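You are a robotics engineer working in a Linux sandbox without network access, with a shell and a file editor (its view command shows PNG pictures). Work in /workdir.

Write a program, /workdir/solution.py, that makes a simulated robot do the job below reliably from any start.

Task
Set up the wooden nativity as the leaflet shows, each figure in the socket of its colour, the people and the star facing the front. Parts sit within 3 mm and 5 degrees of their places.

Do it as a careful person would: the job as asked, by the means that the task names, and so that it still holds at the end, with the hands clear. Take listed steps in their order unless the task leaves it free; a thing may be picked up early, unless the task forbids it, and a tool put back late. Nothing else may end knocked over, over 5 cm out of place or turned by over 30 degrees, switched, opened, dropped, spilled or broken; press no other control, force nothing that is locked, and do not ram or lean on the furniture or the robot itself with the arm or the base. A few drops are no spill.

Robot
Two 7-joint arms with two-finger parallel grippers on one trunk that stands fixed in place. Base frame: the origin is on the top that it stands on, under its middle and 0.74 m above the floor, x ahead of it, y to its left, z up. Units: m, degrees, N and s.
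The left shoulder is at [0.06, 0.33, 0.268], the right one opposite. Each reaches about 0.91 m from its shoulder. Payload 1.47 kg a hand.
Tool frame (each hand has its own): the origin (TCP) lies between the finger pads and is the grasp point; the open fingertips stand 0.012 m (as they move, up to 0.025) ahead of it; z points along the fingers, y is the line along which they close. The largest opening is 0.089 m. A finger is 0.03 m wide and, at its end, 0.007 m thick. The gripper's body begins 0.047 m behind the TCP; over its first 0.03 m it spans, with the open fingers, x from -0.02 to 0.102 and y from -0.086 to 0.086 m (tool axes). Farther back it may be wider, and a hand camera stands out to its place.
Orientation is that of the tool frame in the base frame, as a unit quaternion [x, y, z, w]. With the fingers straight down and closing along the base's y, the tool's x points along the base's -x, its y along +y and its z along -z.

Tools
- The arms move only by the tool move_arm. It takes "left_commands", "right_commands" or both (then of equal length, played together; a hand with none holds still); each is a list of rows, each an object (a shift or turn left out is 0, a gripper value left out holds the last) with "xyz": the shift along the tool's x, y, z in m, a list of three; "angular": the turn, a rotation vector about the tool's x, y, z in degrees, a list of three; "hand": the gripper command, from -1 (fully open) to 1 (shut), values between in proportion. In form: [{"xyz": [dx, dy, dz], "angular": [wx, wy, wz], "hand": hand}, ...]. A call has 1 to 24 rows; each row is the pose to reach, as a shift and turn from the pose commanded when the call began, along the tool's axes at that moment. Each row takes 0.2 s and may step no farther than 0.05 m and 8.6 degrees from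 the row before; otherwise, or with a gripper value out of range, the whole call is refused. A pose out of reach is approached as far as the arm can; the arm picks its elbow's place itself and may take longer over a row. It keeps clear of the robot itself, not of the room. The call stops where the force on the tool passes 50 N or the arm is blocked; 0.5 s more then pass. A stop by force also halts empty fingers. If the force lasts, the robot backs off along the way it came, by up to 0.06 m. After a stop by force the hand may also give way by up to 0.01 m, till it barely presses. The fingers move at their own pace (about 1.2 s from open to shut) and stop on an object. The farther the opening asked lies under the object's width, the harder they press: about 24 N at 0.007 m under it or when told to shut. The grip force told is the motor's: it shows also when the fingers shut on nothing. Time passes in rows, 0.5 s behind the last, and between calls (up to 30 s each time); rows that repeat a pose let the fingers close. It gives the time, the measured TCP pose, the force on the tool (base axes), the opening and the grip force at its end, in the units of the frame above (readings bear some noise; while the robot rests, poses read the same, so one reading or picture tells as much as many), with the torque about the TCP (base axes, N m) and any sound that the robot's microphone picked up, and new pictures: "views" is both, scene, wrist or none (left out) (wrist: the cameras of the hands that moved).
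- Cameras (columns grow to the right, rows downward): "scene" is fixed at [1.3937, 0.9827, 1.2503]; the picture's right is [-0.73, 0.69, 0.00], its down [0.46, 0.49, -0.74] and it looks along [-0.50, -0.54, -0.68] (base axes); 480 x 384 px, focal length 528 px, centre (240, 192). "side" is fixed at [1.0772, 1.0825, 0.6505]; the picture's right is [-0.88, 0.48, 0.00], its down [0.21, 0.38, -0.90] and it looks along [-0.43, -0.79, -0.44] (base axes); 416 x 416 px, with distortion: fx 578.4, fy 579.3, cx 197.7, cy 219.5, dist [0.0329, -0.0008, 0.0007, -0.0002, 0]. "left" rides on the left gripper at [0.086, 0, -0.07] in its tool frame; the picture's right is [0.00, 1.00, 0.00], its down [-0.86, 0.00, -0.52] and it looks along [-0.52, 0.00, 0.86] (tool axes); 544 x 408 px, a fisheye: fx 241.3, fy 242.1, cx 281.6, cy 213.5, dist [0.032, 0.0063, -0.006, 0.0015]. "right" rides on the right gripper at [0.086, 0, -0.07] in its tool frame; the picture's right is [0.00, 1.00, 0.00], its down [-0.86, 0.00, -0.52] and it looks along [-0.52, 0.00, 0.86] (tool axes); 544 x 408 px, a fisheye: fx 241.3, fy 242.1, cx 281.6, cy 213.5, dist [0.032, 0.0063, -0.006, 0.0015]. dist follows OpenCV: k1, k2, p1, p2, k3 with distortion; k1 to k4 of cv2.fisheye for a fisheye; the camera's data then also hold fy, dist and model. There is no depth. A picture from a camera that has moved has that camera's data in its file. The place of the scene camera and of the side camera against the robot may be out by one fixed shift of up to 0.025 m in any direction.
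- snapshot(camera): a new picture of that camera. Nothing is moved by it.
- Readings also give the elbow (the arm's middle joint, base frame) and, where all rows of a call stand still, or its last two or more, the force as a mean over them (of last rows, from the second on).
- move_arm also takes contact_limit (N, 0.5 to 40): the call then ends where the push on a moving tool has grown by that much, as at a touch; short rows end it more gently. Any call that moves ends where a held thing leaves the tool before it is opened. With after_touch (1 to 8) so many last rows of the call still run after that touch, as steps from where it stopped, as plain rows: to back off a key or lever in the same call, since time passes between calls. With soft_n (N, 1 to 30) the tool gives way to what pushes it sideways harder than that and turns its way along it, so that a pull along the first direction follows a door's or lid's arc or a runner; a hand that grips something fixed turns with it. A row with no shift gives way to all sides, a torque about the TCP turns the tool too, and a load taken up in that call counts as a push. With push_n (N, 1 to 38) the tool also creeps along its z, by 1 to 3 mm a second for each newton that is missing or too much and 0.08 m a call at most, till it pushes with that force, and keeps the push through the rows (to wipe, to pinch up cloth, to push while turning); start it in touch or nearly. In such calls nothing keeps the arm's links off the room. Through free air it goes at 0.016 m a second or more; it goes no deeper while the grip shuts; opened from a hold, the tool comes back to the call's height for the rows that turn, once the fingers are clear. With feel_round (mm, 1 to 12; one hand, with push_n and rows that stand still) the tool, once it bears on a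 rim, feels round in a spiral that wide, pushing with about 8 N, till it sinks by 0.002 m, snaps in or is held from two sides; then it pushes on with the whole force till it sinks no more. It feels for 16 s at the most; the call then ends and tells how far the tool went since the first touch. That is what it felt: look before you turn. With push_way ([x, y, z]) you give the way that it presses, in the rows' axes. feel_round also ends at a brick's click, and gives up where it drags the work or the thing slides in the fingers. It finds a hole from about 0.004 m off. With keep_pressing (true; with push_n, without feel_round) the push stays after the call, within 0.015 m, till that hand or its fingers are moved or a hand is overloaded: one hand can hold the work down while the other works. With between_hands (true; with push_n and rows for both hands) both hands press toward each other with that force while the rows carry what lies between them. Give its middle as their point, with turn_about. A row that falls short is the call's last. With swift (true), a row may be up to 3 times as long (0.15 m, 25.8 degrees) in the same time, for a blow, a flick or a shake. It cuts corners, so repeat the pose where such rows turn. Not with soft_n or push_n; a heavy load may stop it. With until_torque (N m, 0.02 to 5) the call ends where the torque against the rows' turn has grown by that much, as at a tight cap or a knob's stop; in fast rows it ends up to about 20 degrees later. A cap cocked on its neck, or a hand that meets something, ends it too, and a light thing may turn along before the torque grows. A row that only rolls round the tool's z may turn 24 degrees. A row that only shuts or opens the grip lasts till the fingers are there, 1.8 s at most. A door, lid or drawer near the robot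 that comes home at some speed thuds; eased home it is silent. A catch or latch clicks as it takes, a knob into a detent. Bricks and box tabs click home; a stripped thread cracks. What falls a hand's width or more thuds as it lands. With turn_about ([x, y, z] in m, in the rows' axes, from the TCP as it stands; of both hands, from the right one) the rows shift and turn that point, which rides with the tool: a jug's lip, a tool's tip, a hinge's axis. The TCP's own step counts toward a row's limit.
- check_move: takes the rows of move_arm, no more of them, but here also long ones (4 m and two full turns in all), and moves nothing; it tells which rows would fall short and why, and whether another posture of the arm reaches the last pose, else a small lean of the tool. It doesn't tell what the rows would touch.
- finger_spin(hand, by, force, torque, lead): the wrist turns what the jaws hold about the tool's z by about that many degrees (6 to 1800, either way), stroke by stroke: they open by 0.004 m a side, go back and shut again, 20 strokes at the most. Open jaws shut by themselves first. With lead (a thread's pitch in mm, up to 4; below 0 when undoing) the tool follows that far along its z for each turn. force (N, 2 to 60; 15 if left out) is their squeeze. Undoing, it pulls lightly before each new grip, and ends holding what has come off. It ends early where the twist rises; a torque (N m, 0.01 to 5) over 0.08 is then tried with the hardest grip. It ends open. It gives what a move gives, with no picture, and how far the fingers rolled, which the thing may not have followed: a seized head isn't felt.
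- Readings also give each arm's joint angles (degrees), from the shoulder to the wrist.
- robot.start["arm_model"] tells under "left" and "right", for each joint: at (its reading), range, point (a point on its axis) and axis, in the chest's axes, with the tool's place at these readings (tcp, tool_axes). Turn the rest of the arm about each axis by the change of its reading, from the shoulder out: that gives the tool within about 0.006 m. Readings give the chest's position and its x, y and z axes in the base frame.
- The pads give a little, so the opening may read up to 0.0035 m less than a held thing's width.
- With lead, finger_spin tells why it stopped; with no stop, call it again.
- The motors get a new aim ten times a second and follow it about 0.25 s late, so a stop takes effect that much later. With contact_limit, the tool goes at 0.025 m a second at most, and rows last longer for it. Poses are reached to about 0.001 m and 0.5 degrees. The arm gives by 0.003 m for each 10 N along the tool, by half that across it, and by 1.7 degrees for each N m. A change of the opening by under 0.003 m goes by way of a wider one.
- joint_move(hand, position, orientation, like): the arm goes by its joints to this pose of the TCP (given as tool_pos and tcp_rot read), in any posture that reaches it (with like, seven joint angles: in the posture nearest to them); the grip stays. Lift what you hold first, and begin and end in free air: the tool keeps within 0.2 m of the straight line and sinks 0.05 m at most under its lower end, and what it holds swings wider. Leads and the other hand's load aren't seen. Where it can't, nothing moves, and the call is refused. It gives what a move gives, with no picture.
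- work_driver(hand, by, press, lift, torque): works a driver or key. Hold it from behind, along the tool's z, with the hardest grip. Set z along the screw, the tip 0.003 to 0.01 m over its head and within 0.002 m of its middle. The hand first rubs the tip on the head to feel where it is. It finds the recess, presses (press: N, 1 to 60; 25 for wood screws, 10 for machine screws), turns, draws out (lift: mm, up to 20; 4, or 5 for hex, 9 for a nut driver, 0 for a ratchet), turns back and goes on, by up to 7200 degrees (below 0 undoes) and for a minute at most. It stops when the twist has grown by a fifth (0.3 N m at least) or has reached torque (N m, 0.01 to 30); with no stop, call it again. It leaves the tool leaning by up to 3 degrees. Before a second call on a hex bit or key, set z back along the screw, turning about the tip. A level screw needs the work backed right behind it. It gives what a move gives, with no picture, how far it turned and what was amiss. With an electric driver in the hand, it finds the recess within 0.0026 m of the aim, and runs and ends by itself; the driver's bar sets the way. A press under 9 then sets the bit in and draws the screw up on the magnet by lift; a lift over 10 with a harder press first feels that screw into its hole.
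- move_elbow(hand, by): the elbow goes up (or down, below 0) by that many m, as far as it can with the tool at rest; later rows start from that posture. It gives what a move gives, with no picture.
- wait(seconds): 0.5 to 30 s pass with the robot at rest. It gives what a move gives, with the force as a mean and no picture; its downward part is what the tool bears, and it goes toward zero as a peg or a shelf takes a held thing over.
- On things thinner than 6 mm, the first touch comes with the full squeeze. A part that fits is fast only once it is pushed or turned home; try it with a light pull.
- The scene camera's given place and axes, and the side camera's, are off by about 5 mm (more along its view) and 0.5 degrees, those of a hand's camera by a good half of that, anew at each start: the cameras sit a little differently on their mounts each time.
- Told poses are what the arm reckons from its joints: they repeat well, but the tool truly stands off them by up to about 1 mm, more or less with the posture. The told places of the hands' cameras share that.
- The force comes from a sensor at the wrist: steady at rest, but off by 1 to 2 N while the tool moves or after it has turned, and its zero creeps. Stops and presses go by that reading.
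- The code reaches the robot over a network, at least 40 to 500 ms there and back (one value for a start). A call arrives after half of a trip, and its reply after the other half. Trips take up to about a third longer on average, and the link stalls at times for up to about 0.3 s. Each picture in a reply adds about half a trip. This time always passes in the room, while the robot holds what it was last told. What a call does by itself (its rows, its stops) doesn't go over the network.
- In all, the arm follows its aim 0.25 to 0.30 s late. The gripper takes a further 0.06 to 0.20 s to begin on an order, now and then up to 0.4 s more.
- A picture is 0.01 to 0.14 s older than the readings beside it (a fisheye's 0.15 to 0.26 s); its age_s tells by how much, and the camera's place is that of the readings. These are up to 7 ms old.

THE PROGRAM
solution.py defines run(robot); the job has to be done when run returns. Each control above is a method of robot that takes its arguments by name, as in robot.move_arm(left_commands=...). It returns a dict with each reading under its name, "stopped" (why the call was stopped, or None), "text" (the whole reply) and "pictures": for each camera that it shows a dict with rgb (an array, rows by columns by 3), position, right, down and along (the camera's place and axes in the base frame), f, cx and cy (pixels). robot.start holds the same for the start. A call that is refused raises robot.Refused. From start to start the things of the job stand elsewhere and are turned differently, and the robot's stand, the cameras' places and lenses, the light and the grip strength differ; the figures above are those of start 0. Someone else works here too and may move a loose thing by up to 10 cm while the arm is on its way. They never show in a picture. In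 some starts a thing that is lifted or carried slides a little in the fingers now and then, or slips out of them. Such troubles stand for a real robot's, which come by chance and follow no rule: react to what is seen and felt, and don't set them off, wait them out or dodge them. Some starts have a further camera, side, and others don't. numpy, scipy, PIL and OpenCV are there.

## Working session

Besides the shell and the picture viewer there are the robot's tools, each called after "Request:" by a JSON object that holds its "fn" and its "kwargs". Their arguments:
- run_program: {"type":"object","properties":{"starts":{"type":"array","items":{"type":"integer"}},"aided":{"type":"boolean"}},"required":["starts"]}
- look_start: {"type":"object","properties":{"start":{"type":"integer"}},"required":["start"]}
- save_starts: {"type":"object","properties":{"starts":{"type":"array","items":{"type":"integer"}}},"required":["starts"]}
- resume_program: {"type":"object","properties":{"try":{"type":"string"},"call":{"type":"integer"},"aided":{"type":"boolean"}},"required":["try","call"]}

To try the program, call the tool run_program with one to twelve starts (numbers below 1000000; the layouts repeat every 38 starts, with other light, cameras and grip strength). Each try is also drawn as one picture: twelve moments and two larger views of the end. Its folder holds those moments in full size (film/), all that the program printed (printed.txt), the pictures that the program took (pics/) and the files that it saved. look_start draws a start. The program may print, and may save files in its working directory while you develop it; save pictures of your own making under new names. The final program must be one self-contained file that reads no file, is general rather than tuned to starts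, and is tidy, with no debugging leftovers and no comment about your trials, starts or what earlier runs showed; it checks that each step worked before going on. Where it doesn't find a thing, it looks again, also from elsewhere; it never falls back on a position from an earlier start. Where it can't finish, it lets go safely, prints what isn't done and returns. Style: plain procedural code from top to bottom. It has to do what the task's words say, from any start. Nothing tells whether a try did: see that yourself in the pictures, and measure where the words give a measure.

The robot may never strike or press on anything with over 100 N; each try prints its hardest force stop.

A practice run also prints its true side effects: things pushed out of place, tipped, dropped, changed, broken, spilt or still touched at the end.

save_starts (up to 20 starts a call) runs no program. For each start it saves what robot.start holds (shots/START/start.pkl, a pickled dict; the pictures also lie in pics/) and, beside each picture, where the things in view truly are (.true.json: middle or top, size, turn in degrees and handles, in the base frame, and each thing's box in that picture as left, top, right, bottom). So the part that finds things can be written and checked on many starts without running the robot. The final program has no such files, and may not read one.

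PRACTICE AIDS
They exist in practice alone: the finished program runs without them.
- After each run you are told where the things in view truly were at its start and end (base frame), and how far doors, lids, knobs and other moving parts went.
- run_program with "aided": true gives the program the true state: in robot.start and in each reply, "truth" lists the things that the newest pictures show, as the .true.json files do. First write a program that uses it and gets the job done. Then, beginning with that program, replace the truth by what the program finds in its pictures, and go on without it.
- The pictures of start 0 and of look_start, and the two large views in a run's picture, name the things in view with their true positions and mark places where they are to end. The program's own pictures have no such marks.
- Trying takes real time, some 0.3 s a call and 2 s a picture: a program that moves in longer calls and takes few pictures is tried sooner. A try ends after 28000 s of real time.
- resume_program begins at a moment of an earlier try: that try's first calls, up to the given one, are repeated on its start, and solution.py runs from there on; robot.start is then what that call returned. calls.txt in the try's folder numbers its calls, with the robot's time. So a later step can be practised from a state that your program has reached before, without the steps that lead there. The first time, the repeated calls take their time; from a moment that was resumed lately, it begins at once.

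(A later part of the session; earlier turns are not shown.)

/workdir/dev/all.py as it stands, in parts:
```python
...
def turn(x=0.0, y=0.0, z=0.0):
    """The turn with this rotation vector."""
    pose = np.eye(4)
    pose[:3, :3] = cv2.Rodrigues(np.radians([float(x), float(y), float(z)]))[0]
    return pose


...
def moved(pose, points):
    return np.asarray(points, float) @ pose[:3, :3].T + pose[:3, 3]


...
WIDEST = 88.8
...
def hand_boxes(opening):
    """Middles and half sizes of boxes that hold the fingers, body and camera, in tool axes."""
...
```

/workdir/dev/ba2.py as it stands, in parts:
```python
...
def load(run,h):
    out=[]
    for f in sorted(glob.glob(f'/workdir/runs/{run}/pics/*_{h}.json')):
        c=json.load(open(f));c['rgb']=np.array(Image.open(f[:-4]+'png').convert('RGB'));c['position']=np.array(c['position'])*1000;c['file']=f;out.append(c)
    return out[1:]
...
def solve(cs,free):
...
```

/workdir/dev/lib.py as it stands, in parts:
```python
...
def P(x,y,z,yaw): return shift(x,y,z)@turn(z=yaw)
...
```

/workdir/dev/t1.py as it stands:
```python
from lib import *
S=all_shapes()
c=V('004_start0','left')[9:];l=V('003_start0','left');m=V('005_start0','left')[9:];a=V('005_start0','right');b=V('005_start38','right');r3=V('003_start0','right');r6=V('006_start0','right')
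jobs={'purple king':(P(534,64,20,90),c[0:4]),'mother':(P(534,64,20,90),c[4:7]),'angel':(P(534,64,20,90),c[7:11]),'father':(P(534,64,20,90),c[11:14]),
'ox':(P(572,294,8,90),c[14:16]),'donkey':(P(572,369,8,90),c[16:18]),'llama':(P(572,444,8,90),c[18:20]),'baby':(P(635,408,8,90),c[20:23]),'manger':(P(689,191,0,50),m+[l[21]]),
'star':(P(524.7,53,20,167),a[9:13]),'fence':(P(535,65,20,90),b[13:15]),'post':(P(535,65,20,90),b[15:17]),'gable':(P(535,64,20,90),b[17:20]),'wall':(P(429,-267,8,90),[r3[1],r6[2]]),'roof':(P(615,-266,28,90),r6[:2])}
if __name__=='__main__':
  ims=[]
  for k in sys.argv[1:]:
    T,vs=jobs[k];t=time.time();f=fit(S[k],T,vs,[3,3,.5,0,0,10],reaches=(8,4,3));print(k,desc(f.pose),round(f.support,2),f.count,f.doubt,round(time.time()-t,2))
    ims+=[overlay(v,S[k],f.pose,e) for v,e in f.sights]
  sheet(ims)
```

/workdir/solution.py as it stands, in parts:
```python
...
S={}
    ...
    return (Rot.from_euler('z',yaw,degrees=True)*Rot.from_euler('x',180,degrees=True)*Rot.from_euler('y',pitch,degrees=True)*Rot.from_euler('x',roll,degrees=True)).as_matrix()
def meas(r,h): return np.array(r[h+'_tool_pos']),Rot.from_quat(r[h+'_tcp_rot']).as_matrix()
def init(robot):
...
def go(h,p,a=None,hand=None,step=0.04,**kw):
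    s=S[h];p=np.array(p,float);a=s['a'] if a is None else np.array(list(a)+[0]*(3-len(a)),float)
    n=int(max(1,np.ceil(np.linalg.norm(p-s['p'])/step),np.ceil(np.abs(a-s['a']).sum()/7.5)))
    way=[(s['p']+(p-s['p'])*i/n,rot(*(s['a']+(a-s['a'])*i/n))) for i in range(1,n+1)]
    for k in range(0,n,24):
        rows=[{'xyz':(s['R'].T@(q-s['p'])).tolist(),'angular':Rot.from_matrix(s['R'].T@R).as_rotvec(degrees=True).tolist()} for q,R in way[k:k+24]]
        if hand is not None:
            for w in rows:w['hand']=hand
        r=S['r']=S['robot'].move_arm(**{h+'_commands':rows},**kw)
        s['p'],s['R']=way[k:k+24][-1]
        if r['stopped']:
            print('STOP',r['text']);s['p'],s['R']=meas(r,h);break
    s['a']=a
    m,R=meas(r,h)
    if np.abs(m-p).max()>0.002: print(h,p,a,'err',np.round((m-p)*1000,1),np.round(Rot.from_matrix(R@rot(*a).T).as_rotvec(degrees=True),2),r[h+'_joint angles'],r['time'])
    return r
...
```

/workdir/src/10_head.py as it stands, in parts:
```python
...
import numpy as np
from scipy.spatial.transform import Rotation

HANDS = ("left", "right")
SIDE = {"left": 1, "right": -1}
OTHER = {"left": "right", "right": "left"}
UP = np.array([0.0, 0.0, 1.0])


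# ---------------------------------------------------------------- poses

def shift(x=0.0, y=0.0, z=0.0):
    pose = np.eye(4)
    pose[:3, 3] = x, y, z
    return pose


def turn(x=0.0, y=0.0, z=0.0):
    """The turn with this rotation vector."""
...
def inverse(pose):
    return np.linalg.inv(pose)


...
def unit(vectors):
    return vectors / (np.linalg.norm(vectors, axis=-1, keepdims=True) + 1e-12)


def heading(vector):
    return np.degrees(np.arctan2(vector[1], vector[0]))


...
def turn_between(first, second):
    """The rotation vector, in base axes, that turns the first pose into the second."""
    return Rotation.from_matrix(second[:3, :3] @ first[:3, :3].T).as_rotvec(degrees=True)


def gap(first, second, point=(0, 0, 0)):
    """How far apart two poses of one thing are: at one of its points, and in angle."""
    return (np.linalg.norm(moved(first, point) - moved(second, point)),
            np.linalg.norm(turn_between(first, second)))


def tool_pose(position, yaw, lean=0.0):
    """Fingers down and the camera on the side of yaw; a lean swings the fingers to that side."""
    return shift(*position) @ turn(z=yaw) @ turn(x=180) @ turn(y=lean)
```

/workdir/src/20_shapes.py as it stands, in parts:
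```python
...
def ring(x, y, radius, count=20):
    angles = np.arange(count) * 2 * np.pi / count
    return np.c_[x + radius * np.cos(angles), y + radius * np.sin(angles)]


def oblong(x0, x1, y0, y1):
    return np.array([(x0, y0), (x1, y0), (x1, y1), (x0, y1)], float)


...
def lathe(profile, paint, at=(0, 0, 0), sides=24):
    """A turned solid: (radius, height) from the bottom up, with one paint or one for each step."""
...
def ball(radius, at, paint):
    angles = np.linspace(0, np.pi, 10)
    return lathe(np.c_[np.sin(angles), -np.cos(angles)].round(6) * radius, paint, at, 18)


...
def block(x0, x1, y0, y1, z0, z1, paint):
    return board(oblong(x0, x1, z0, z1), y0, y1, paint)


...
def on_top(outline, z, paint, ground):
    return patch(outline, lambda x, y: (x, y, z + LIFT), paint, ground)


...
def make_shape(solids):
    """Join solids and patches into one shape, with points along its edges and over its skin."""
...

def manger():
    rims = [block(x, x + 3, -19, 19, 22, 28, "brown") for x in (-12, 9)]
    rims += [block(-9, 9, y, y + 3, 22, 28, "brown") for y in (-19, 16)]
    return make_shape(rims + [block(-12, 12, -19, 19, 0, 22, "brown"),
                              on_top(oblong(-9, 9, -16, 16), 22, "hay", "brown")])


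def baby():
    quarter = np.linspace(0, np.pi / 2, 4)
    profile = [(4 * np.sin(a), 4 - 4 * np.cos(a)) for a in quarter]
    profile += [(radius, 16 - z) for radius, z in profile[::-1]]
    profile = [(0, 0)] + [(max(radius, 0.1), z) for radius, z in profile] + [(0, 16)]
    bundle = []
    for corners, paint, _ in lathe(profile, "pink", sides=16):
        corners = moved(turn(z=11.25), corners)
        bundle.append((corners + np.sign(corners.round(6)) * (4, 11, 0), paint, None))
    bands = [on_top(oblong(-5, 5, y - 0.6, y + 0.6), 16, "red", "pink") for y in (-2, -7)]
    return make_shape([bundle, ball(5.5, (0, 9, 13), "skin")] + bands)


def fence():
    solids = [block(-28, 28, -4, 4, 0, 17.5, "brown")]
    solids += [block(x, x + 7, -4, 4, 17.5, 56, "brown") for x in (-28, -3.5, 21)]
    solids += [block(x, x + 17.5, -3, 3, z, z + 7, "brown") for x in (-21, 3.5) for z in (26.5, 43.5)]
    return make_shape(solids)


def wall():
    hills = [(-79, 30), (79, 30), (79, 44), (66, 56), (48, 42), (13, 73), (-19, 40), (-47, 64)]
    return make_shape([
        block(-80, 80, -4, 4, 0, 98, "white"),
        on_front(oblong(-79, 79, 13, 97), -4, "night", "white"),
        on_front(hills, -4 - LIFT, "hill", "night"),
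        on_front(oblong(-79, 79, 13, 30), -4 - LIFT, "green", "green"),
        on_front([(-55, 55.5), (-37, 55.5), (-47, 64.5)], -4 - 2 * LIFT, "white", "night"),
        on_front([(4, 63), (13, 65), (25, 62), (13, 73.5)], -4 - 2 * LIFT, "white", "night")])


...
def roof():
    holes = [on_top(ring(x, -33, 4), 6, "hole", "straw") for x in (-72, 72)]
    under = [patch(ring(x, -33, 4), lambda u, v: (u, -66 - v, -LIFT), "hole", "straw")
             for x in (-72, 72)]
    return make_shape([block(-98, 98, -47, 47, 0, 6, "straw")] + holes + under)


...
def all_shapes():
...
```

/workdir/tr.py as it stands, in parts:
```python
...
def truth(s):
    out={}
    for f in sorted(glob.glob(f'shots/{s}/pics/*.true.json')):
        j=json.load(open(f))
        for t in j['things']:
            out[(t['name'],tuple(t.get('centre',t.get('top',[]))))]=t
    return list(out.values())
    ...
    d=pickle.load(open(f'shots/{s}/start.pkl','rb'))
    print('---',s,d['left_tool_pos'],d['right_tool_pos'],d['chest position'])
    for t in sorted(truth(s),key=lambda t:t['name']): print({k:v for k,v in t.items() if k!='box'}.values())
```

View /workdir/pics/a.png

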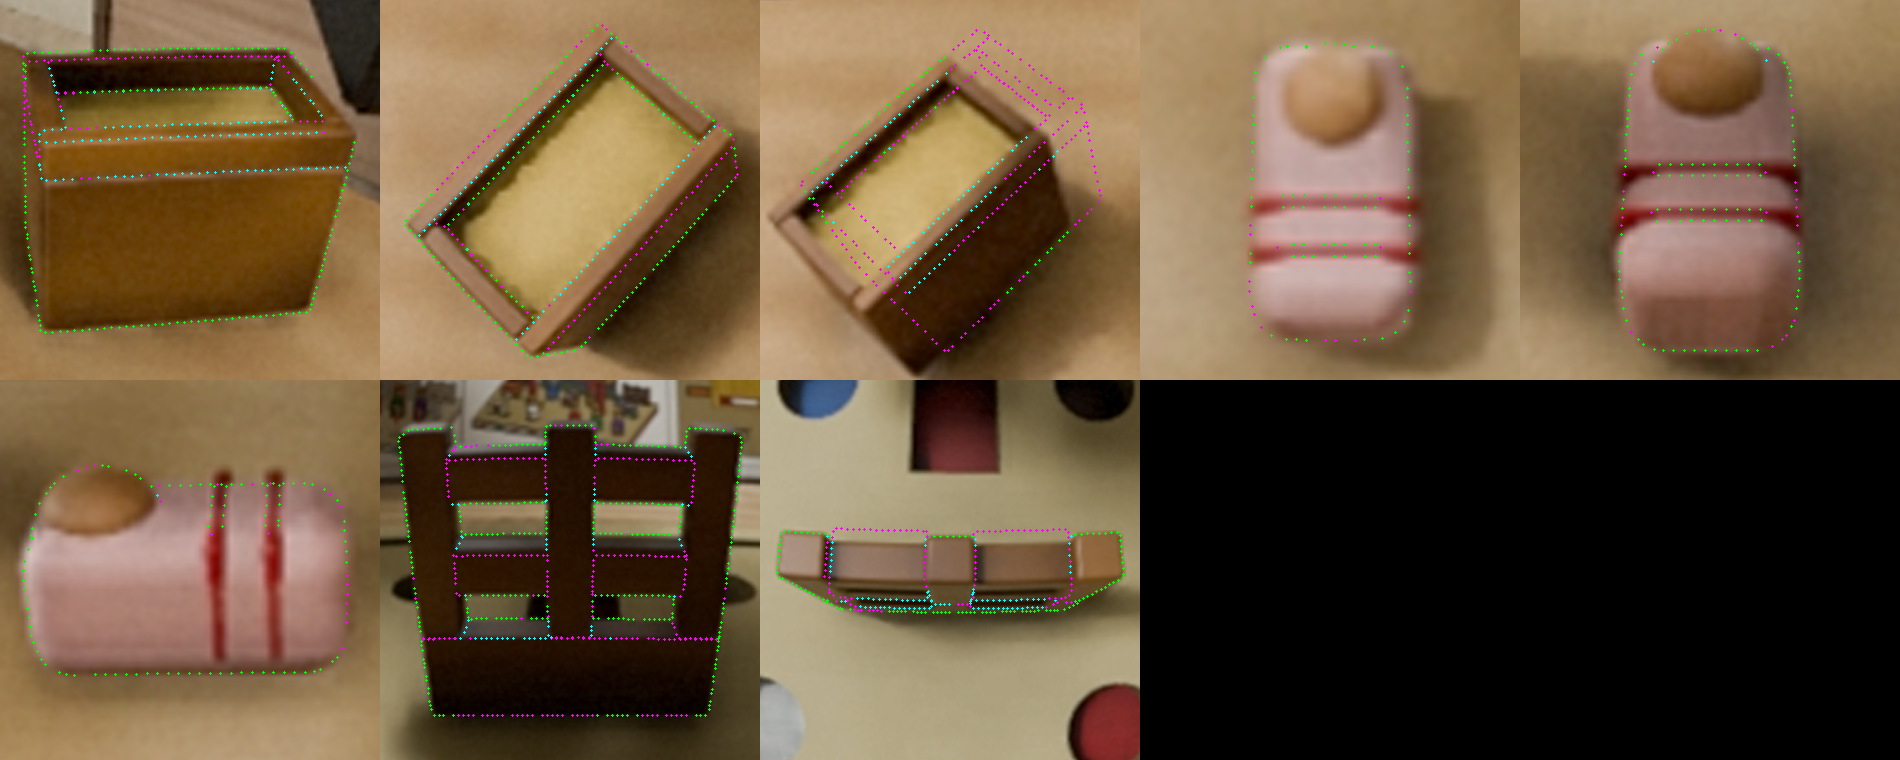

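```bash
cd /workdir; python3 - <<'E'
f='src/20_shapes.py';s=open(f).read()
a=s.index('def manger(');b=s.index('def wall(')
s=s[:a]+'''def manger():
    rims = [block(x, x + 2.8, -19, 19, 24, 29, "brown") for x in (-12, 9.2)]
    rims += [block(-9.2, 9.2, y, y + 2.8, 24, 29, "brown") for y in (-19, 16.2)]
    return make_shape(rims + [block(-12, 12, -19, 19, 0, 24, "brown"),
                              on_top(oblong(-9.2, 9.2, -16.2, 16.2), 24, "hay", "brown")])


def baby():
    quarter = np.linspace(0, np.pi / 2, 4)
    profile = [(max(4 * np.sin(a), 0.1), 4 - 4 * np.cos(a)) for a in quarter]
    profile = [(0, 0)] + profile + [(radius, 14.3 - z) for radius, z in profile[::-1]] + [(0, 14.3)]
    bundle = []
    for corners, paint, _ in lathe(profile, "pink", sides=16):
        corners = moved(turn(z=11.25), corners)
        bundle.append((corners + np.sign(corners.round(6)) * (4, 11, 0), paint, None))
    marks = [on_top(oblong(-5, 5, y - 0.6, y + 0.6), 14.3, "red", "pink") for y in (-3, -8)]
    marks.append(on_top(ring(0, 8, 5.6), 14.3, "skin", "pink"))
    return make_shape([bundle, ball(6.1, (0, 8, 12), "skin")] + marks)


def fence():
    solids = [block(-28, 28, -4, 4, 0, 17.7, "brown")]
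    solids += [block(x, x + 8, -4, 4, 17.7, 55.5, "brown") for x in (-28, -4, 20)]
    solids += [block(x, x + 16, -4, 4, z, z + 8, "brown") for x in (-20, 4) for z in (27, 44)]
    return make_shape(solids)


'''+s[b:]
open(f,'w').write(s)
E
cd dev; sed -i "s/m+\[l\[21\]\]/m/" t1.py; python3 t1.py ox llama wall roof manger fence baby
```

```text
ox (572.0,293.3,7.8) yaw 90.0 tilt 0.0 0.71 434.5 [0.08 0.06 0.06 0.   0.   0.27] 0.02
llama (572.6,443.2,7.8) yaw 90.6 tilt 0.0 0.73 436.4 [0.07 0.05 0.07 0.   0.   0.25] 0.02
wall (429.4,-266.7,8.2) yaw 90.1 tilt 0.0 0.57 1202.0 [0.06 0.08 0.07 0.   0.   0.05] 0.03
roof (616.2,-266.0,28.3) yaw 90.5 tilt 0.0 0.73 583.0 [0.04 0.07 0.06 0.   0.   0.04] 0.02
manger (690.6,191.3,-1.2) yaw 49.8 tilt 0.0 0.59 566.7 [0.04 0.04 0.04 0.   0.   0.18] 0.02
fence (534.8,64.2,19.6) yaw 90.7 tilt 0.0 0.62 647.3 [0.05 0.04 0.04 0.   0.   0.13] 0.03
baby (634.4,408.0,8.4) yaw 90.2 tilt 0.0 0.66 409.8 [0.06 0.06 0.07 0.   0.   0.38] 0.02
```

View /workdir/pics/a.png

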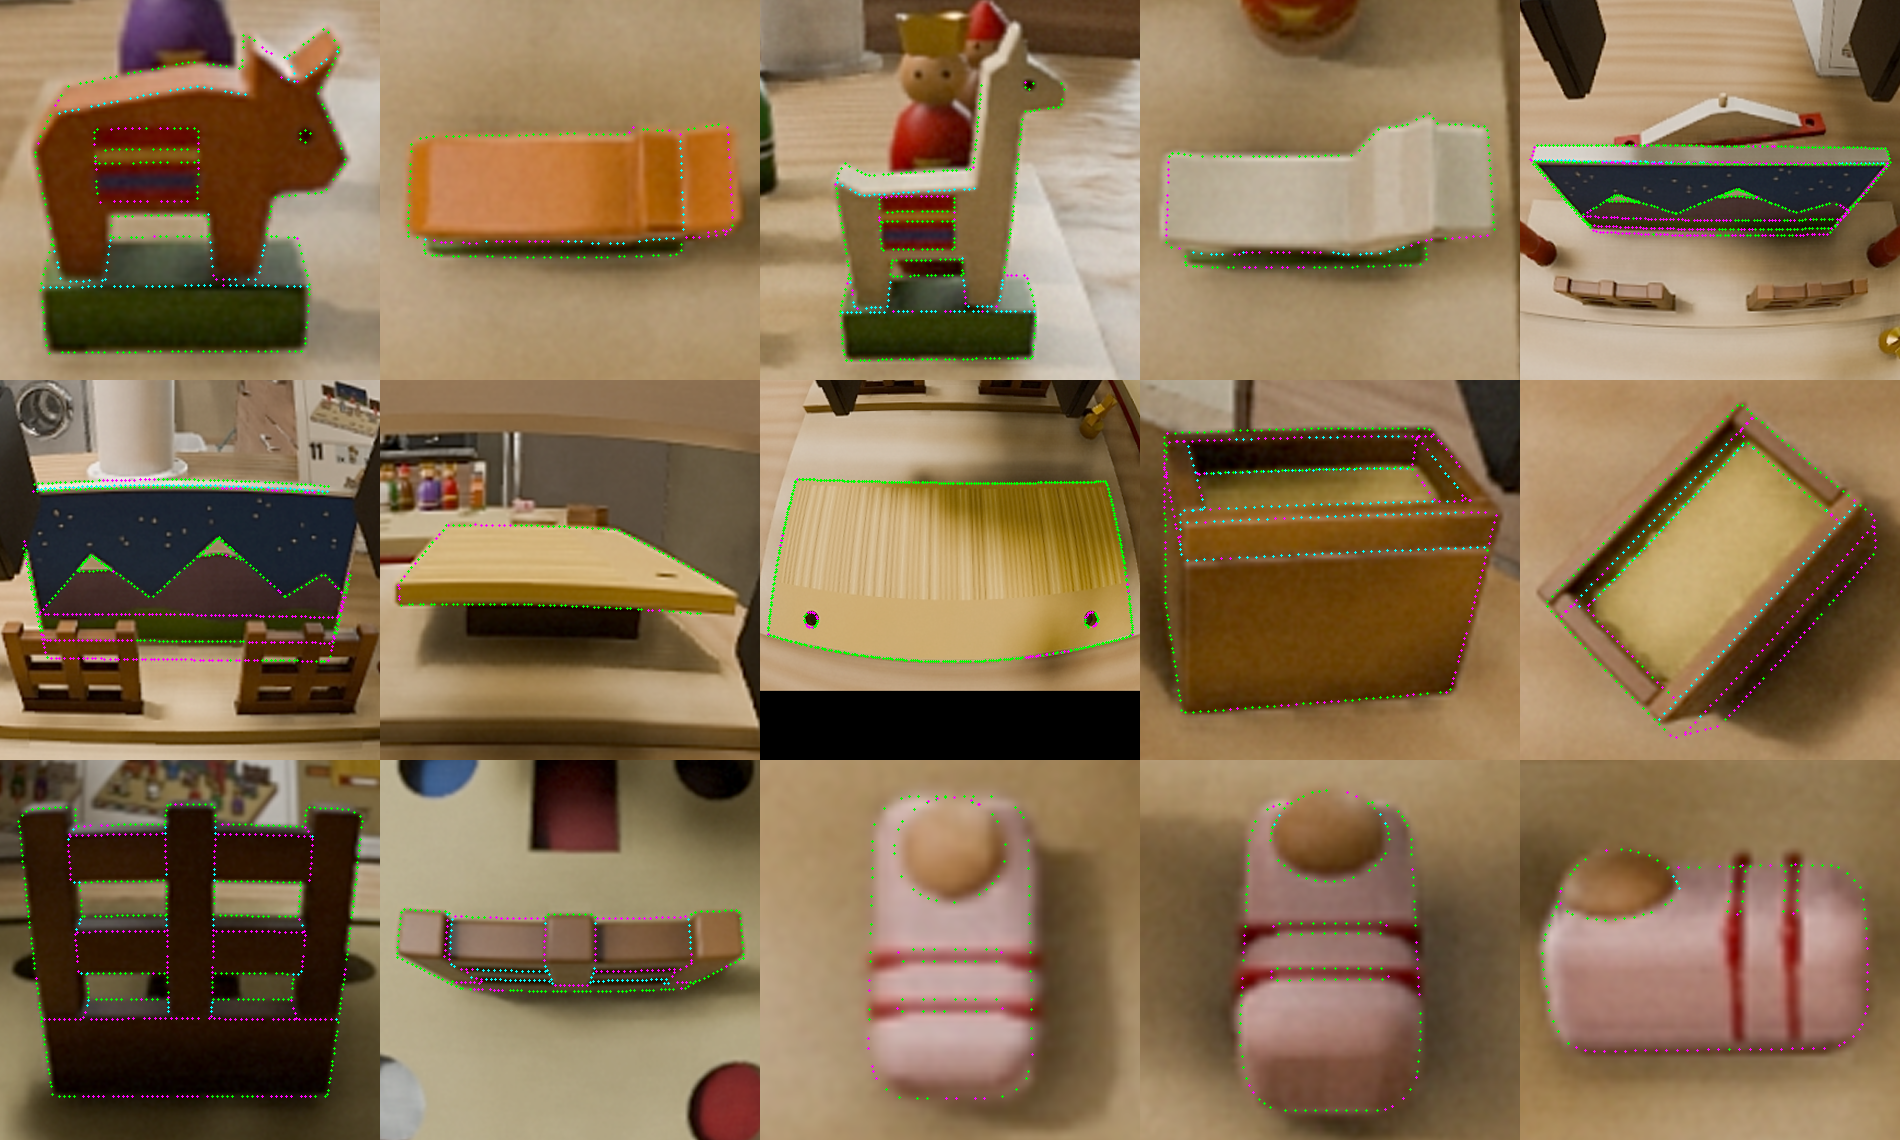

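```bash
cd /workdir; sed -i 's/ring(0, 8, 5.6), 14.3/ring(0, 8, 4.9), 14.3/; s/ball(6.1, (0, 8, 12), "skin")/ball(5.1, (0, 8, 12.8), "skin")/; s/ring(x, -33, 4)/ring(x, -33, 3.6)/g' src/20_shapes.py
cat > src/50_arm.py <<'E'
# ---------------------------------------------------------------- the arms

def make_arm(start, hand):
    """An arm's chain of joints, from the model that the robot gives at the start."""
    model, chest = start["arm_model"][hand], shift(*np.array(start["chest position"]) * 1000)
    chest[:3, :3] = np.transpose(start["chest axes"])
    points = moved(chest, np.array(model["point"]) * 1000)
    axes = unit(np.array(model["axis"]) @ chest[:3, :3].T)
    twists = np.zeros((7, 4, 4))
    twists[:, :3, :3] = np.cross(np.eye(3), axes[:, None])
    twists[:, :3, 3] = np.cross(points, axes)
    return Record(hand=hand, points=points, axes=axes, twists=twists, zero=np.array(model["at"]),
                  zero_tool=told_tool(start, hand), limits=np.transpose(model["range"]),
                  mount=np.eye(4), balance=None, load=None, hold=None, parked=False)


def told_tool(reply, hand):
    pose = shift(*np.array(reply[hand + "_tool_pos"]) * 1000)
    pose[:3, :3] = Rotation.from_quat(reply[hand + "_tcp_rot"]).as_matrix()
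    return pose


def take_readings(job, reply):
    """Note a reply's readings, and tell why the call stopped, if it did."""
    for hand, arm in job.arms.items():
        arm.tool, arm.joints = told_tool(reply, hand), np.array(reply[hand + "_joint angles"])
        arm.opening = reply[hand + "_grip_width"] * 1000
        arm.force = np.array(reply[hand + "_wrist_force"])
    job.time = reply["time"]  #D
    return reply["stopped"]


def arm_frames(arm, postures):
    """For each posture: the tool's pose, a point on each joint's axis, and these axes."""
    angles = np.radians(np.atleast_2d(postures) - arm.zero)[..., None, None]
    steps = np.eye(4) + np.sin(angles) * arm.twists + (1 - np.cos(angles)) * (arm.twists @ arm.twists)
    frames = np.stack(list(itertools.accumulate(steps.swapaxes(0, 1), np.matmul)), 1)
    points = (frames[..., :3, :3] @ arm.points[..., None])[..., 0] + frames[..., :3, 3]
    return frames[:, -1] @ arm.zero_tool, points, (frames[..., :3, :3] @ arm.axes[..., None])[..., 0]


def solve_postures(arm, goal, seeds, swivel=1.0):
    """The postures that reach a pose from these seeds, well inside the joints' ranges.

    With a small swivel the third joint, which swings the elbow sideways, stays near its seed.
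    """
    postures, ease = np.array(np.atleast_2d(seeds), float), np.array([1, 1, swivel, 1, 1, 1, 1])
    for _ in range(30):
        tools, points, axes = arm_frames(arm, postures)
        turns = Rotation.from_matrix(goal[:3, :3] @ tools[:, :3, :3].swapaxes(1, 2)).as_rotvec()
        misses = np.c_[goal[:3, 3] - tools[:, :3, 3], 300 * turns]
        if abs(misses).max() < 0.5:
            break
        slopes = np.dstack([np.cross(axes, tools[:, None, :3, 3] - points), 300 * axes]) * ease[:, None]
        pulls = np.linalg.solve(slopes.swapaxes(1, 2) @ slopes + 100 * np.eye(6), misses[..., None])
        steps = np.degrees(slopes @ pulls)[..., 0] * ease
        postures += steps / np.maximum(abs(steps).max(1, keepdims=True) / 30, 1)
    postures = (postures + 180) % 360 - 180
    good = (abs(misses).max(1) < 1) & (joint_margin(arm, postures) > 4)
    return postures[good]


def joint_margin(arm, postures):
    """How far the joints are from their stops, and the elbow from being stretched."""
    stops = np.minimum(postures - arm.limits[0], arm.limits[1] - postures).min(-1)
    return np.minimum(stops, postures[..., 3] - STRETCHED)


def best_posture(job, arm, goals, room):
    """An easy posture for the first of some poses from which the arm goes through them all, or None."""
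    swing = heading(goals[0][:3, 3] - arm.points[0]) * np.sign(arm.axes[0, 2])
    seeds = [(swing, 20, swivel, 95, wrist, 65, 0) for swivel in (0, -30, 30, -60, 60)
             for wrist in ((0,) if goals[0][2, 2] < -0.8 else (0, -90, 90))]
    postures = solve_postures(arm, goals[0], seeds, swivel=0.05)
    strain = abs(postures[:, 2]) + 0.2 * abs(postures[:, 4]) - 3 * np.minimum(joint_margin(arm, postures), 20)
    for posture in postures[np.argsort(strain)]:
        path = [posture]
        for goal in goals[1:]:
            path += list(solve_postures(arm, goal, path[-1]))
        if len(path) == len(goals) and abs(path - posture).max() < 70 and arm_clearance(arm, path, room) > 8:
            return posture
    return None


# ---------------------------------------------------------------- keeping clear

def arm_balls(arm, postures):
    """Middles and radii of balls that hold the arm's links, from the upper arm to the wrist."""
    tools, points, _ = arm_frames(arm, postures)
    wrist = [tools[:, :3, 3] - back * tools[:, :3, 2] for back in (265, 160)]
    links = [(points[:, 1], points[:, 3], (0.35, 0.5, 0.65, 0.8, 1), 68),
             (points[:, 3], points[:, 4], (0.2, 0.4, 0.55, 0.7, 0.85, 1), 58), (*wrist, (0, 0.3, 0.7, 1), 48)]
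    balls = [(a + share * (b - a), radius) for a, b, shares, radius in links for share in shares]
    return np.stack([middle for middle, _ in balls], 1), np.array([radius for _, radius in balls])


def surroundings(job, without=None):
    """What the robot has to keep clear of: points on the things, and the slabs that they stand on."""
    things = [thing for thing in job.things.values() if thing.pose is not None and thing is not without]
    cloud = np.concatenate([moved(thing.pose, thing.shape.cloud) for thing in things
                            if thing.name not in SLABS] + [np.zeros((1, 3))])
    slabs = [(inverse(thing.pose), slab) for thing in things for slab in SLABS.get(thing.name, ())]
    return Record(cloud=cloud, tree=cKDTree(cloud), slabs=slabs)


def ground(room, points, rim=4):
    """The height of the table, or of the slab that lies on it, under each point."""
    heights = np.zeros(np.shape(points)[:-1])
    for back, (x0, x1, y0, y1, top) in room.slabs:
        x, y, _ = np.moveaxis(moved(back, points), -1, 0)
        over = (x > x0 - rim) & (x < x1 + rim) & (y > y0 - rim) & (y < y1 + rim)
        heights = np.maximum(heights, top * over)
    return heights


def arm_clearance(arm, postures, room):
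    middles, radii = arm_balls(arm, postures)
    return (np.minimum(room.tree.query(middles)[0], middles[..., 2] - ground(room, middles)) - radii).min()


def box_clearance(pose, boxes, room):
    """How far boxes, given in the axes of a pose, are from the things and from the ground."""
    middles, halves = boxes
    points = moved(inverse(pose), room.cloud)
    near = ((points > (middles - halves).min(0) - 30) & (points < (middles + halves).max(0) + 30)).all(1)
    excess = abs(points[near, None] - middles) - halves
    apart = np.linalg.norm(np.maximum(excess, 0), axis=2) + np.minimum(excess.max(2), 0)
    corners = moved(pose, middles[:, None] + halves[:, None] * CORNERS)
    return apart.min(initial=30), (corners[..., 2] - ground(room, corners)).min()


def load_box(shape):
    return shape.middle[None], (shape.high - shape.middle)[None]


def swing_clearances(job, arm, first, last, room):
    """The clearance of the arm, its hand and its load, all along a move by the joints."""
    postures = np.linspace(first, last, 2 + int(abs(last - first) @ (1, 1, 0.7, 0.7, 0.5, 0.5, 0.2) / 3))
    others, radii = arm_balls(job.arms[OTHER[arm.hand]], job.arms[OTHER[arm.hand]].joints)
    others, radii = np.r_[others[0], [moved(job.arms[OTHER[arm.hand]].tool, (20, 0, -60))]], np.r_[radii, 100]
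    clearances = []
    for posture, tool in zip(postures, arm_frames(arm, postures)[0]):
        gaps = [*box_clearance(tool, hand_boxes(arm.opening), room), arm_clearance(arm, posture, room) + 12,
                (np.linalg.norm(others - moved(tool, (20, 0, -60)), axis=1) - radii).min() - 100]
        if arm.load:
            gaps += box_clearance(tool @ arm.hold, load_box(arm.load.shape), room)
        clearances.append(min(gaps))
    return np.array(clearances)


# ---------------------------------------------------------------- moving

def row_to(arm, goal, opening=None):
    step = inverse(arm.tool) @ goal
    row = {"xyz": (step[:3, 3] / 1000).tolist(), "angular": turn_between(np.eye(4), step).tolist()}
    if opening is not None:
        row["hand"] = float(np.clip(1 - 2 * opening / WIDEST, -1, 1))
    return row


def between(first, second, share):
    pose = turn(*share * turn_between(first, second)) @ first
    pose[:3, 3] = first[:3, 3] + share * (second[:3, 3] - first[:3, 3])
    return pose


def glide(job, arm, goals, pace=30.0, opening=None, rest=0, **limits):
    """Move in straight lines through some poses, pace mm a row; tell why it stopped, if it did."""
    path = [arm.tool]
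    for goal in goals:
        first, (distance, angle) = path[-1], gap(path[-1], goal)
        count = int(max(distance / pace, angle / min(pace, 7))) + 1
        path += [between(first, goal, (i + 1) / count) for i in range(count)]
    path = path[1:] + path[-1:] * rest
    for first in range(0, len(path), 24):
        rows = [row_to(arm, pose, opening) for pose in path[first:first + 24]]
        stopped = take_readings(job, job.robot.move_arm(**{arm.hand + "_commands": rows}, **limits))
        if stopped or gap(arm.tool, path[first:first + 24][-1])[0] > 8:
            note(job, "glide stopped", stopped, arm.force)  #D
            return stopped or "fell short"
    return None


def set_fingers(job, arm, opening):
    rows = [row_to(arm, arm.tool, opening)]
    take_readings(job, job.robot.move_arm(**{arm.hand + "_commands": rows}))


def settle_at(job, arm, goal):
    """Go to a nearby pose, and take out what the arm misses it by."""
    for _ in range(4):
        distance, angle = gap(arm.tool, goal)
        if (distance < 0.17 and angle < 0.15) or glide(job, arm, [goal], pace=10, rest=1):
            return


def raised_posture(job, arm, posture, height, room):
    """A posture with the tool as in this one but higher up, and drawn in where the reach needs it."""
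    tool = arm_frames(arm, posture)[0][0]
    inward = unit((arm.points[0] - tool[:3, 3]) * (1, 1, 0))
    for drawn in (0, 40, 80, 130):
        goal = shift(*drawn * inward[:2], max(height - tool[2, 3], 0)) @ tool
        for found in solve_postures(arm, goal, posture, swivel=0.05):
            return found
    return posture


def travel(job, arm, goal, posture=None):
    """Go through free air to a pose, over whatever stands in the way."""
    room = surroundings(job, arm.load)
    posture = best_posture(job, arm, [goal], room) if posture is None else posture
    if posture is None:
        raise RuntimeError("a pose is out of reach")
    routes = [[]]
    for height in (150, 210, 280, 350):
        start, end = (raised_posture(job, arm, ends, height, room) for ends in (arm.joints, posture))
        routes += [[start], [end], [start, end]]
    routes += [[start, np.r_[UPRIGHT[:6], posture[6]], end]]
    best, best_spare = None, -10
    for route in routes:
        stops = [arm.joints] + route + [posture]
        gaps = np.concatenate([swing_clearances(job, arm, a, b, room) for a, b in zip(stops, stops[1:])])
        ramp = 3.0 * np.arange(len(gaps)) - 4
        spare = (gaps - np.minimum(22, np.minimum(gaps[0] + ramp, gaps[-1] + ramp[::-1]))).min()
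        if spare > best_spare:
            best, best_spare = route, spare
        if spare >= 0:
            break
    if best is None:
        raise RuntimeError("no way is free")
    arm.parked = False
    for stop in best + [posture]:
        tool = goal if stop is posture else arm_frames(arm, stop)[0][0]
        if stop is posture or min(abs(stop - arm.joints).max(), abs(stop - posture).max()) > 1:
            reply = job.robot.joint_move(
                hand=arm.hand, position=(tool[:3, 3] / 1000).tolist(), like=stop.tolist(),
                orientation=Rotation.from_matrix(tool[:3, :3]).as_quat().tolist())
            note(job, "travel", arm.hand, tool[:3, 3], stop.round(), (reply[arm.hand + "_joint angles"] - stop).round(), round(reply["time"] - job.time, 1), round(best_spare))  #D
            if take_readings(job, reply):
                raise RuntimeError("the arm was stopped: " + reply["stopped"])


def park(job, arm):
    if not arm.parked:
        travel(job, arm, tool_pose((370, 470 * SIDE[arm.hand], 290), 25 * SIDE[arm.hand]))
        arm.parked = True


E
python3 - <<'E'
f='/workdir/src/10_head.py';s=open(f).read()
s=s.replace("from scipy.spatial.transform","from scipy.spatial import cKDTree\nfrom scipy.spatial.transform")
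s=s.replace("UP = np.array([0.0, 0.0, 1.0])\n",'''UP = np.array([0.0, 0.0, 1.0])
CORNERS = np.array(list(itertools.product((-1, 1), repeat=3)))
UPRIGHT = np.array([0.0, -15.0, 0.0, 110.0, 0.0, 85.0, 0.0])
STRETCHED = 38
SLABS = {"plinth": [(-160, 160, -95, 95, 20)],
         "rack": [(-130, 130, -55, 205, 8), (-127, 127, 121, 199, 20), (-50, 50, -30, 30, 28)]}


def note(job, *words):  #D
    with open("log.txt", "a") as log, np.printoptions(precision=2, suppress=True, linewidth=200):  #D
        print(f"{job.time:6.1f}", *[round(w, 2) if isinstance(w, float) else w for w in words], file=log)  #D
''')
open(f,'w').write(s)
E
cat > dev/survey_main.py <<'E'
import pickle
def run(robot):
    job=Record(robot=robot,arms={h:make_arm(robot.start,h) for h in HANDS},things={})
    take_readings(job,robot.start);S=all_shapes();log=[];truth={}
    def snap(arm):
        r=robot.snapshot(camera=arm.hand);p=dict(r['pictures'][arm.hand]);p.pop('rgb')
        log.append((arm.hand,p,arm.opening,arm.joints));add(r)
    def add(r):
        for t in r.get('truth',[]): truth[t['name'],tuple(t.get('centre',()))]=t
    add(robot.start)
    pl=[t for t in truth.values() if 'plinth' in t['name']][0];c=np.array(pl['centre'])*1000
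    job.things['leaflet']=Record(name='leaflet',shape=S['leaflet'],pose=shift(c[0]-235,c[1]-15,0)@turn(z=90))
    for h in HANDS:
        arm=job.arms[h];s=SIDE[h];travel(job,arm,tool_pose((540,300*s,260),0));snap(arm)
    for h in HANDS[::-1]:
        arm=job.arms[h];s=SIDE[h];park(job,job.arms[OTHER[h]])
        for p,yaw,lean in (((560,440*s,200),20*s,0),((380,460*s,200),90*s,0),((570,190*s,200),-20*s,0),((c[0]+10,c[1],170),0,0),((c[0],c[1]-10*s,150),-90*s,0),((c[0]-10,c[1]+40*s,200),90*s,10),((c[0]+30,c[1]+60*s,130),45*s,-20)):
            try: travel(job,arm,tool_pose(p,yaw,lean));snap(arm)
            except (RuntimeError,robot.Refused) as e: print(h,p,e)
    pickle.dump((log,list(truth.values())),open('log.pkl','wb'))
E
cat src/*.py dev/survey_main.py > solution.py
cd dev; cat > t2.py <<'E'
from lib import *
d=pickle.load(open('/workdir/shots/0/start.pkl','rb'))
job=Record(arms={h:make_arm(d,h) for h in HANDS},things={});take_readings(job,d);S=all_shapes()
job.things['leaflet']=Record(name='leaflet',shape=S['leaflet'],pose=P(266,38,0,93.5))
room=surroundings(job)
for h in HANDS:
  arm=job.arms[h];s=SIDE[h];c=(513,65)
  for q4 in (10,20,23,30,40): pts=arm_frames(arm,[0,20,0,q4,0,60,0])[1][0];print(q4,np.linalg.norm(pts[4]-pts[0]).round(1),end='; ')
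  print(arm_frames(arm,UPRIGHT)[0][0][:3])
  for p,yaw,lean in (((540,300*s,260),0,0),((370,470*s,290),25*s,0),((560,440*s,200),20*s,0),((380,460*s,200),90*s,0),((570,190*s,200),-20*s,0),((c[0]+10,c[1],170),0,0),((c[0],c[1]-10*s,150),-90*s,0),((c[0]-10,c[1]+40*s,200),90*s,10),((c[0]+30,c[1]+60*s,130),45*s,-20)):
    t=time.time();q=best_posture(job,arm,[tool_pose(p,yaw,lean)],room);print(p,q,round(time.time()-t,3),end=' ')
    if q is not None: t=time.time();print(swing_clearances(job,arm,arm.joints,q,room).min(),round(time.time()-t,3));arm.joints=q
r=pickle.load(open('/workdir/runs/006_start0/pics.pkl','rb'));print(r[0][4][:2])
for h,p,rd,_,_ in r: print(gap(arm_frames(job.arms[h],rd[h+'_joint angles'])[0][0],told_tool(rd,h)))
E
python3 t2.py
```

```text
10 644.7; 20 648.6; 23 648.8; 30 647.6; 40 641.7; [[  1.     0.    -0.   458.87]
 [  0.    -1.     0.   330.08]
 [ -0.    -0.    -1.   365.32]]
(540, 300, 260) [  3.58   1.03  -0.   110.47   0.03  68.49   3.51] 0.002 30.0 0.014
(370, 470, 290) [-24.31 -27.09  -0.   132.48   0.03  74.6    0.63] 0.002 30.0 0.005
(560, 440, 200) [-12.4    9.43  -0.   110.18   0.03  60.37   7.53] 0.001 30.0 0.005
(380, 460, 200) [-22.08 -22.45  -0.01 143.84  -0.02  58.58  67.87] 0.001 30.0 0.005
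(570, 190, 200) [ 15.35  12.56   0.   106.05   0.03  61.38  -4.72] 0.001 30.0 0.007
(523, 65, 170) [ 29.81  15.19  -0.02 107.62   0.02  57.17  29.72] 0.001 30.0 0.002
(513, 55, 150) [ 31.22  15.99   0.04 109.99   0.02  54.03 -58.81] 0.001 30.0 0.002
(503, 105, 200) [ 30.69  10.39  -0.06 108.29  -9.38  66.72 124.7 ] 0.002 30.0 0.004
(543, 125, 130) [ 16.09  23.52  -0.03 102.32  19.23  65.39  51.22] 0.001 30.0 0.004
10 644.7; 20 648.6; 23 648.8; 30 647.6; 40 641.6; [[   1.      0.     -0.    458.66]
 [   0.     -1.     -0.   -330.45]
 [  -0.      0.     -1.    365.02]]
(540, -300, 260) [  3.62   1.07  -0.   110.37   0.02  68.54   3.66] 0.001 30.0 0.012
(370, -470, 290) [-24.24 -27.07  -0.   132.41   0.02  74.65   0.8 ] 0.002 30.0 0.005
(560, -440, 200) [-12.36   9.45  -0.   110.1    0.02  60.43   7.67] 0.001 30.0 0.005
(380, -460, 200) [-22.07 -22.43  -0.01 143.77  -0.01  58.63  67.97] 0.001 30.0 0.005
(570, -190, 200) [ 15.39  12.59   0.   105.96   0.02  61.44  -4.57] 0.001 30.0 0.007
(523, 65, 170) [40.51 29.72 -0.03 86.13  0.03 64.13 40.52] 0.001 -30.640486771798905 0.005
(513, 75, 150) [ 41.81  30.54   0.03  88.2    0.    61.26 -48.12] 0.001 -36.60117731878553 0.002
(503, 25, 200) [ 41.73  25.56  -0.09  86.59  -7.71  74.65 134.19] 0.002 -31.30909804146519 0.004
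(543, 5, 130) [27.98 32.56 -0.04 88.95 20.99 66.05 63.12] 0.001 20.538509420338357 0.004
[{'name': 'nativity plinth', 'centre': [0.513, 0.065, 0.01], 'size': [0.32, 0.19, 0.02], 'yaw': 90.0, 'tilt': 0, 'foot_top_z': [0.0, 0.02]}, {'name': 'painted back wall', 'centre': [0.428, -0.267, 0.057], 'size': [0.16, 0.008, 0.098], 'yaw': 90.0, 'tilt': 0, 'foot_top_z': [0.008, 0.106]}]
(np.float64(1.1243142212666237), np.float64(0.08290041525956711))
(np.float64(0.5316079789877841), np.float64(0.020695599828767255))
(np.float64(1.5627281075592903), np.float64(0.11075341907217087))
(np.float64(0.5425273956852873), np.float64(0.20143372251956967))
(np.float64(0.643275963992798), np.float64(0.13548033266066517))
(np.float64(0.643275963992798), np.float64(0.13548033266066517))
```

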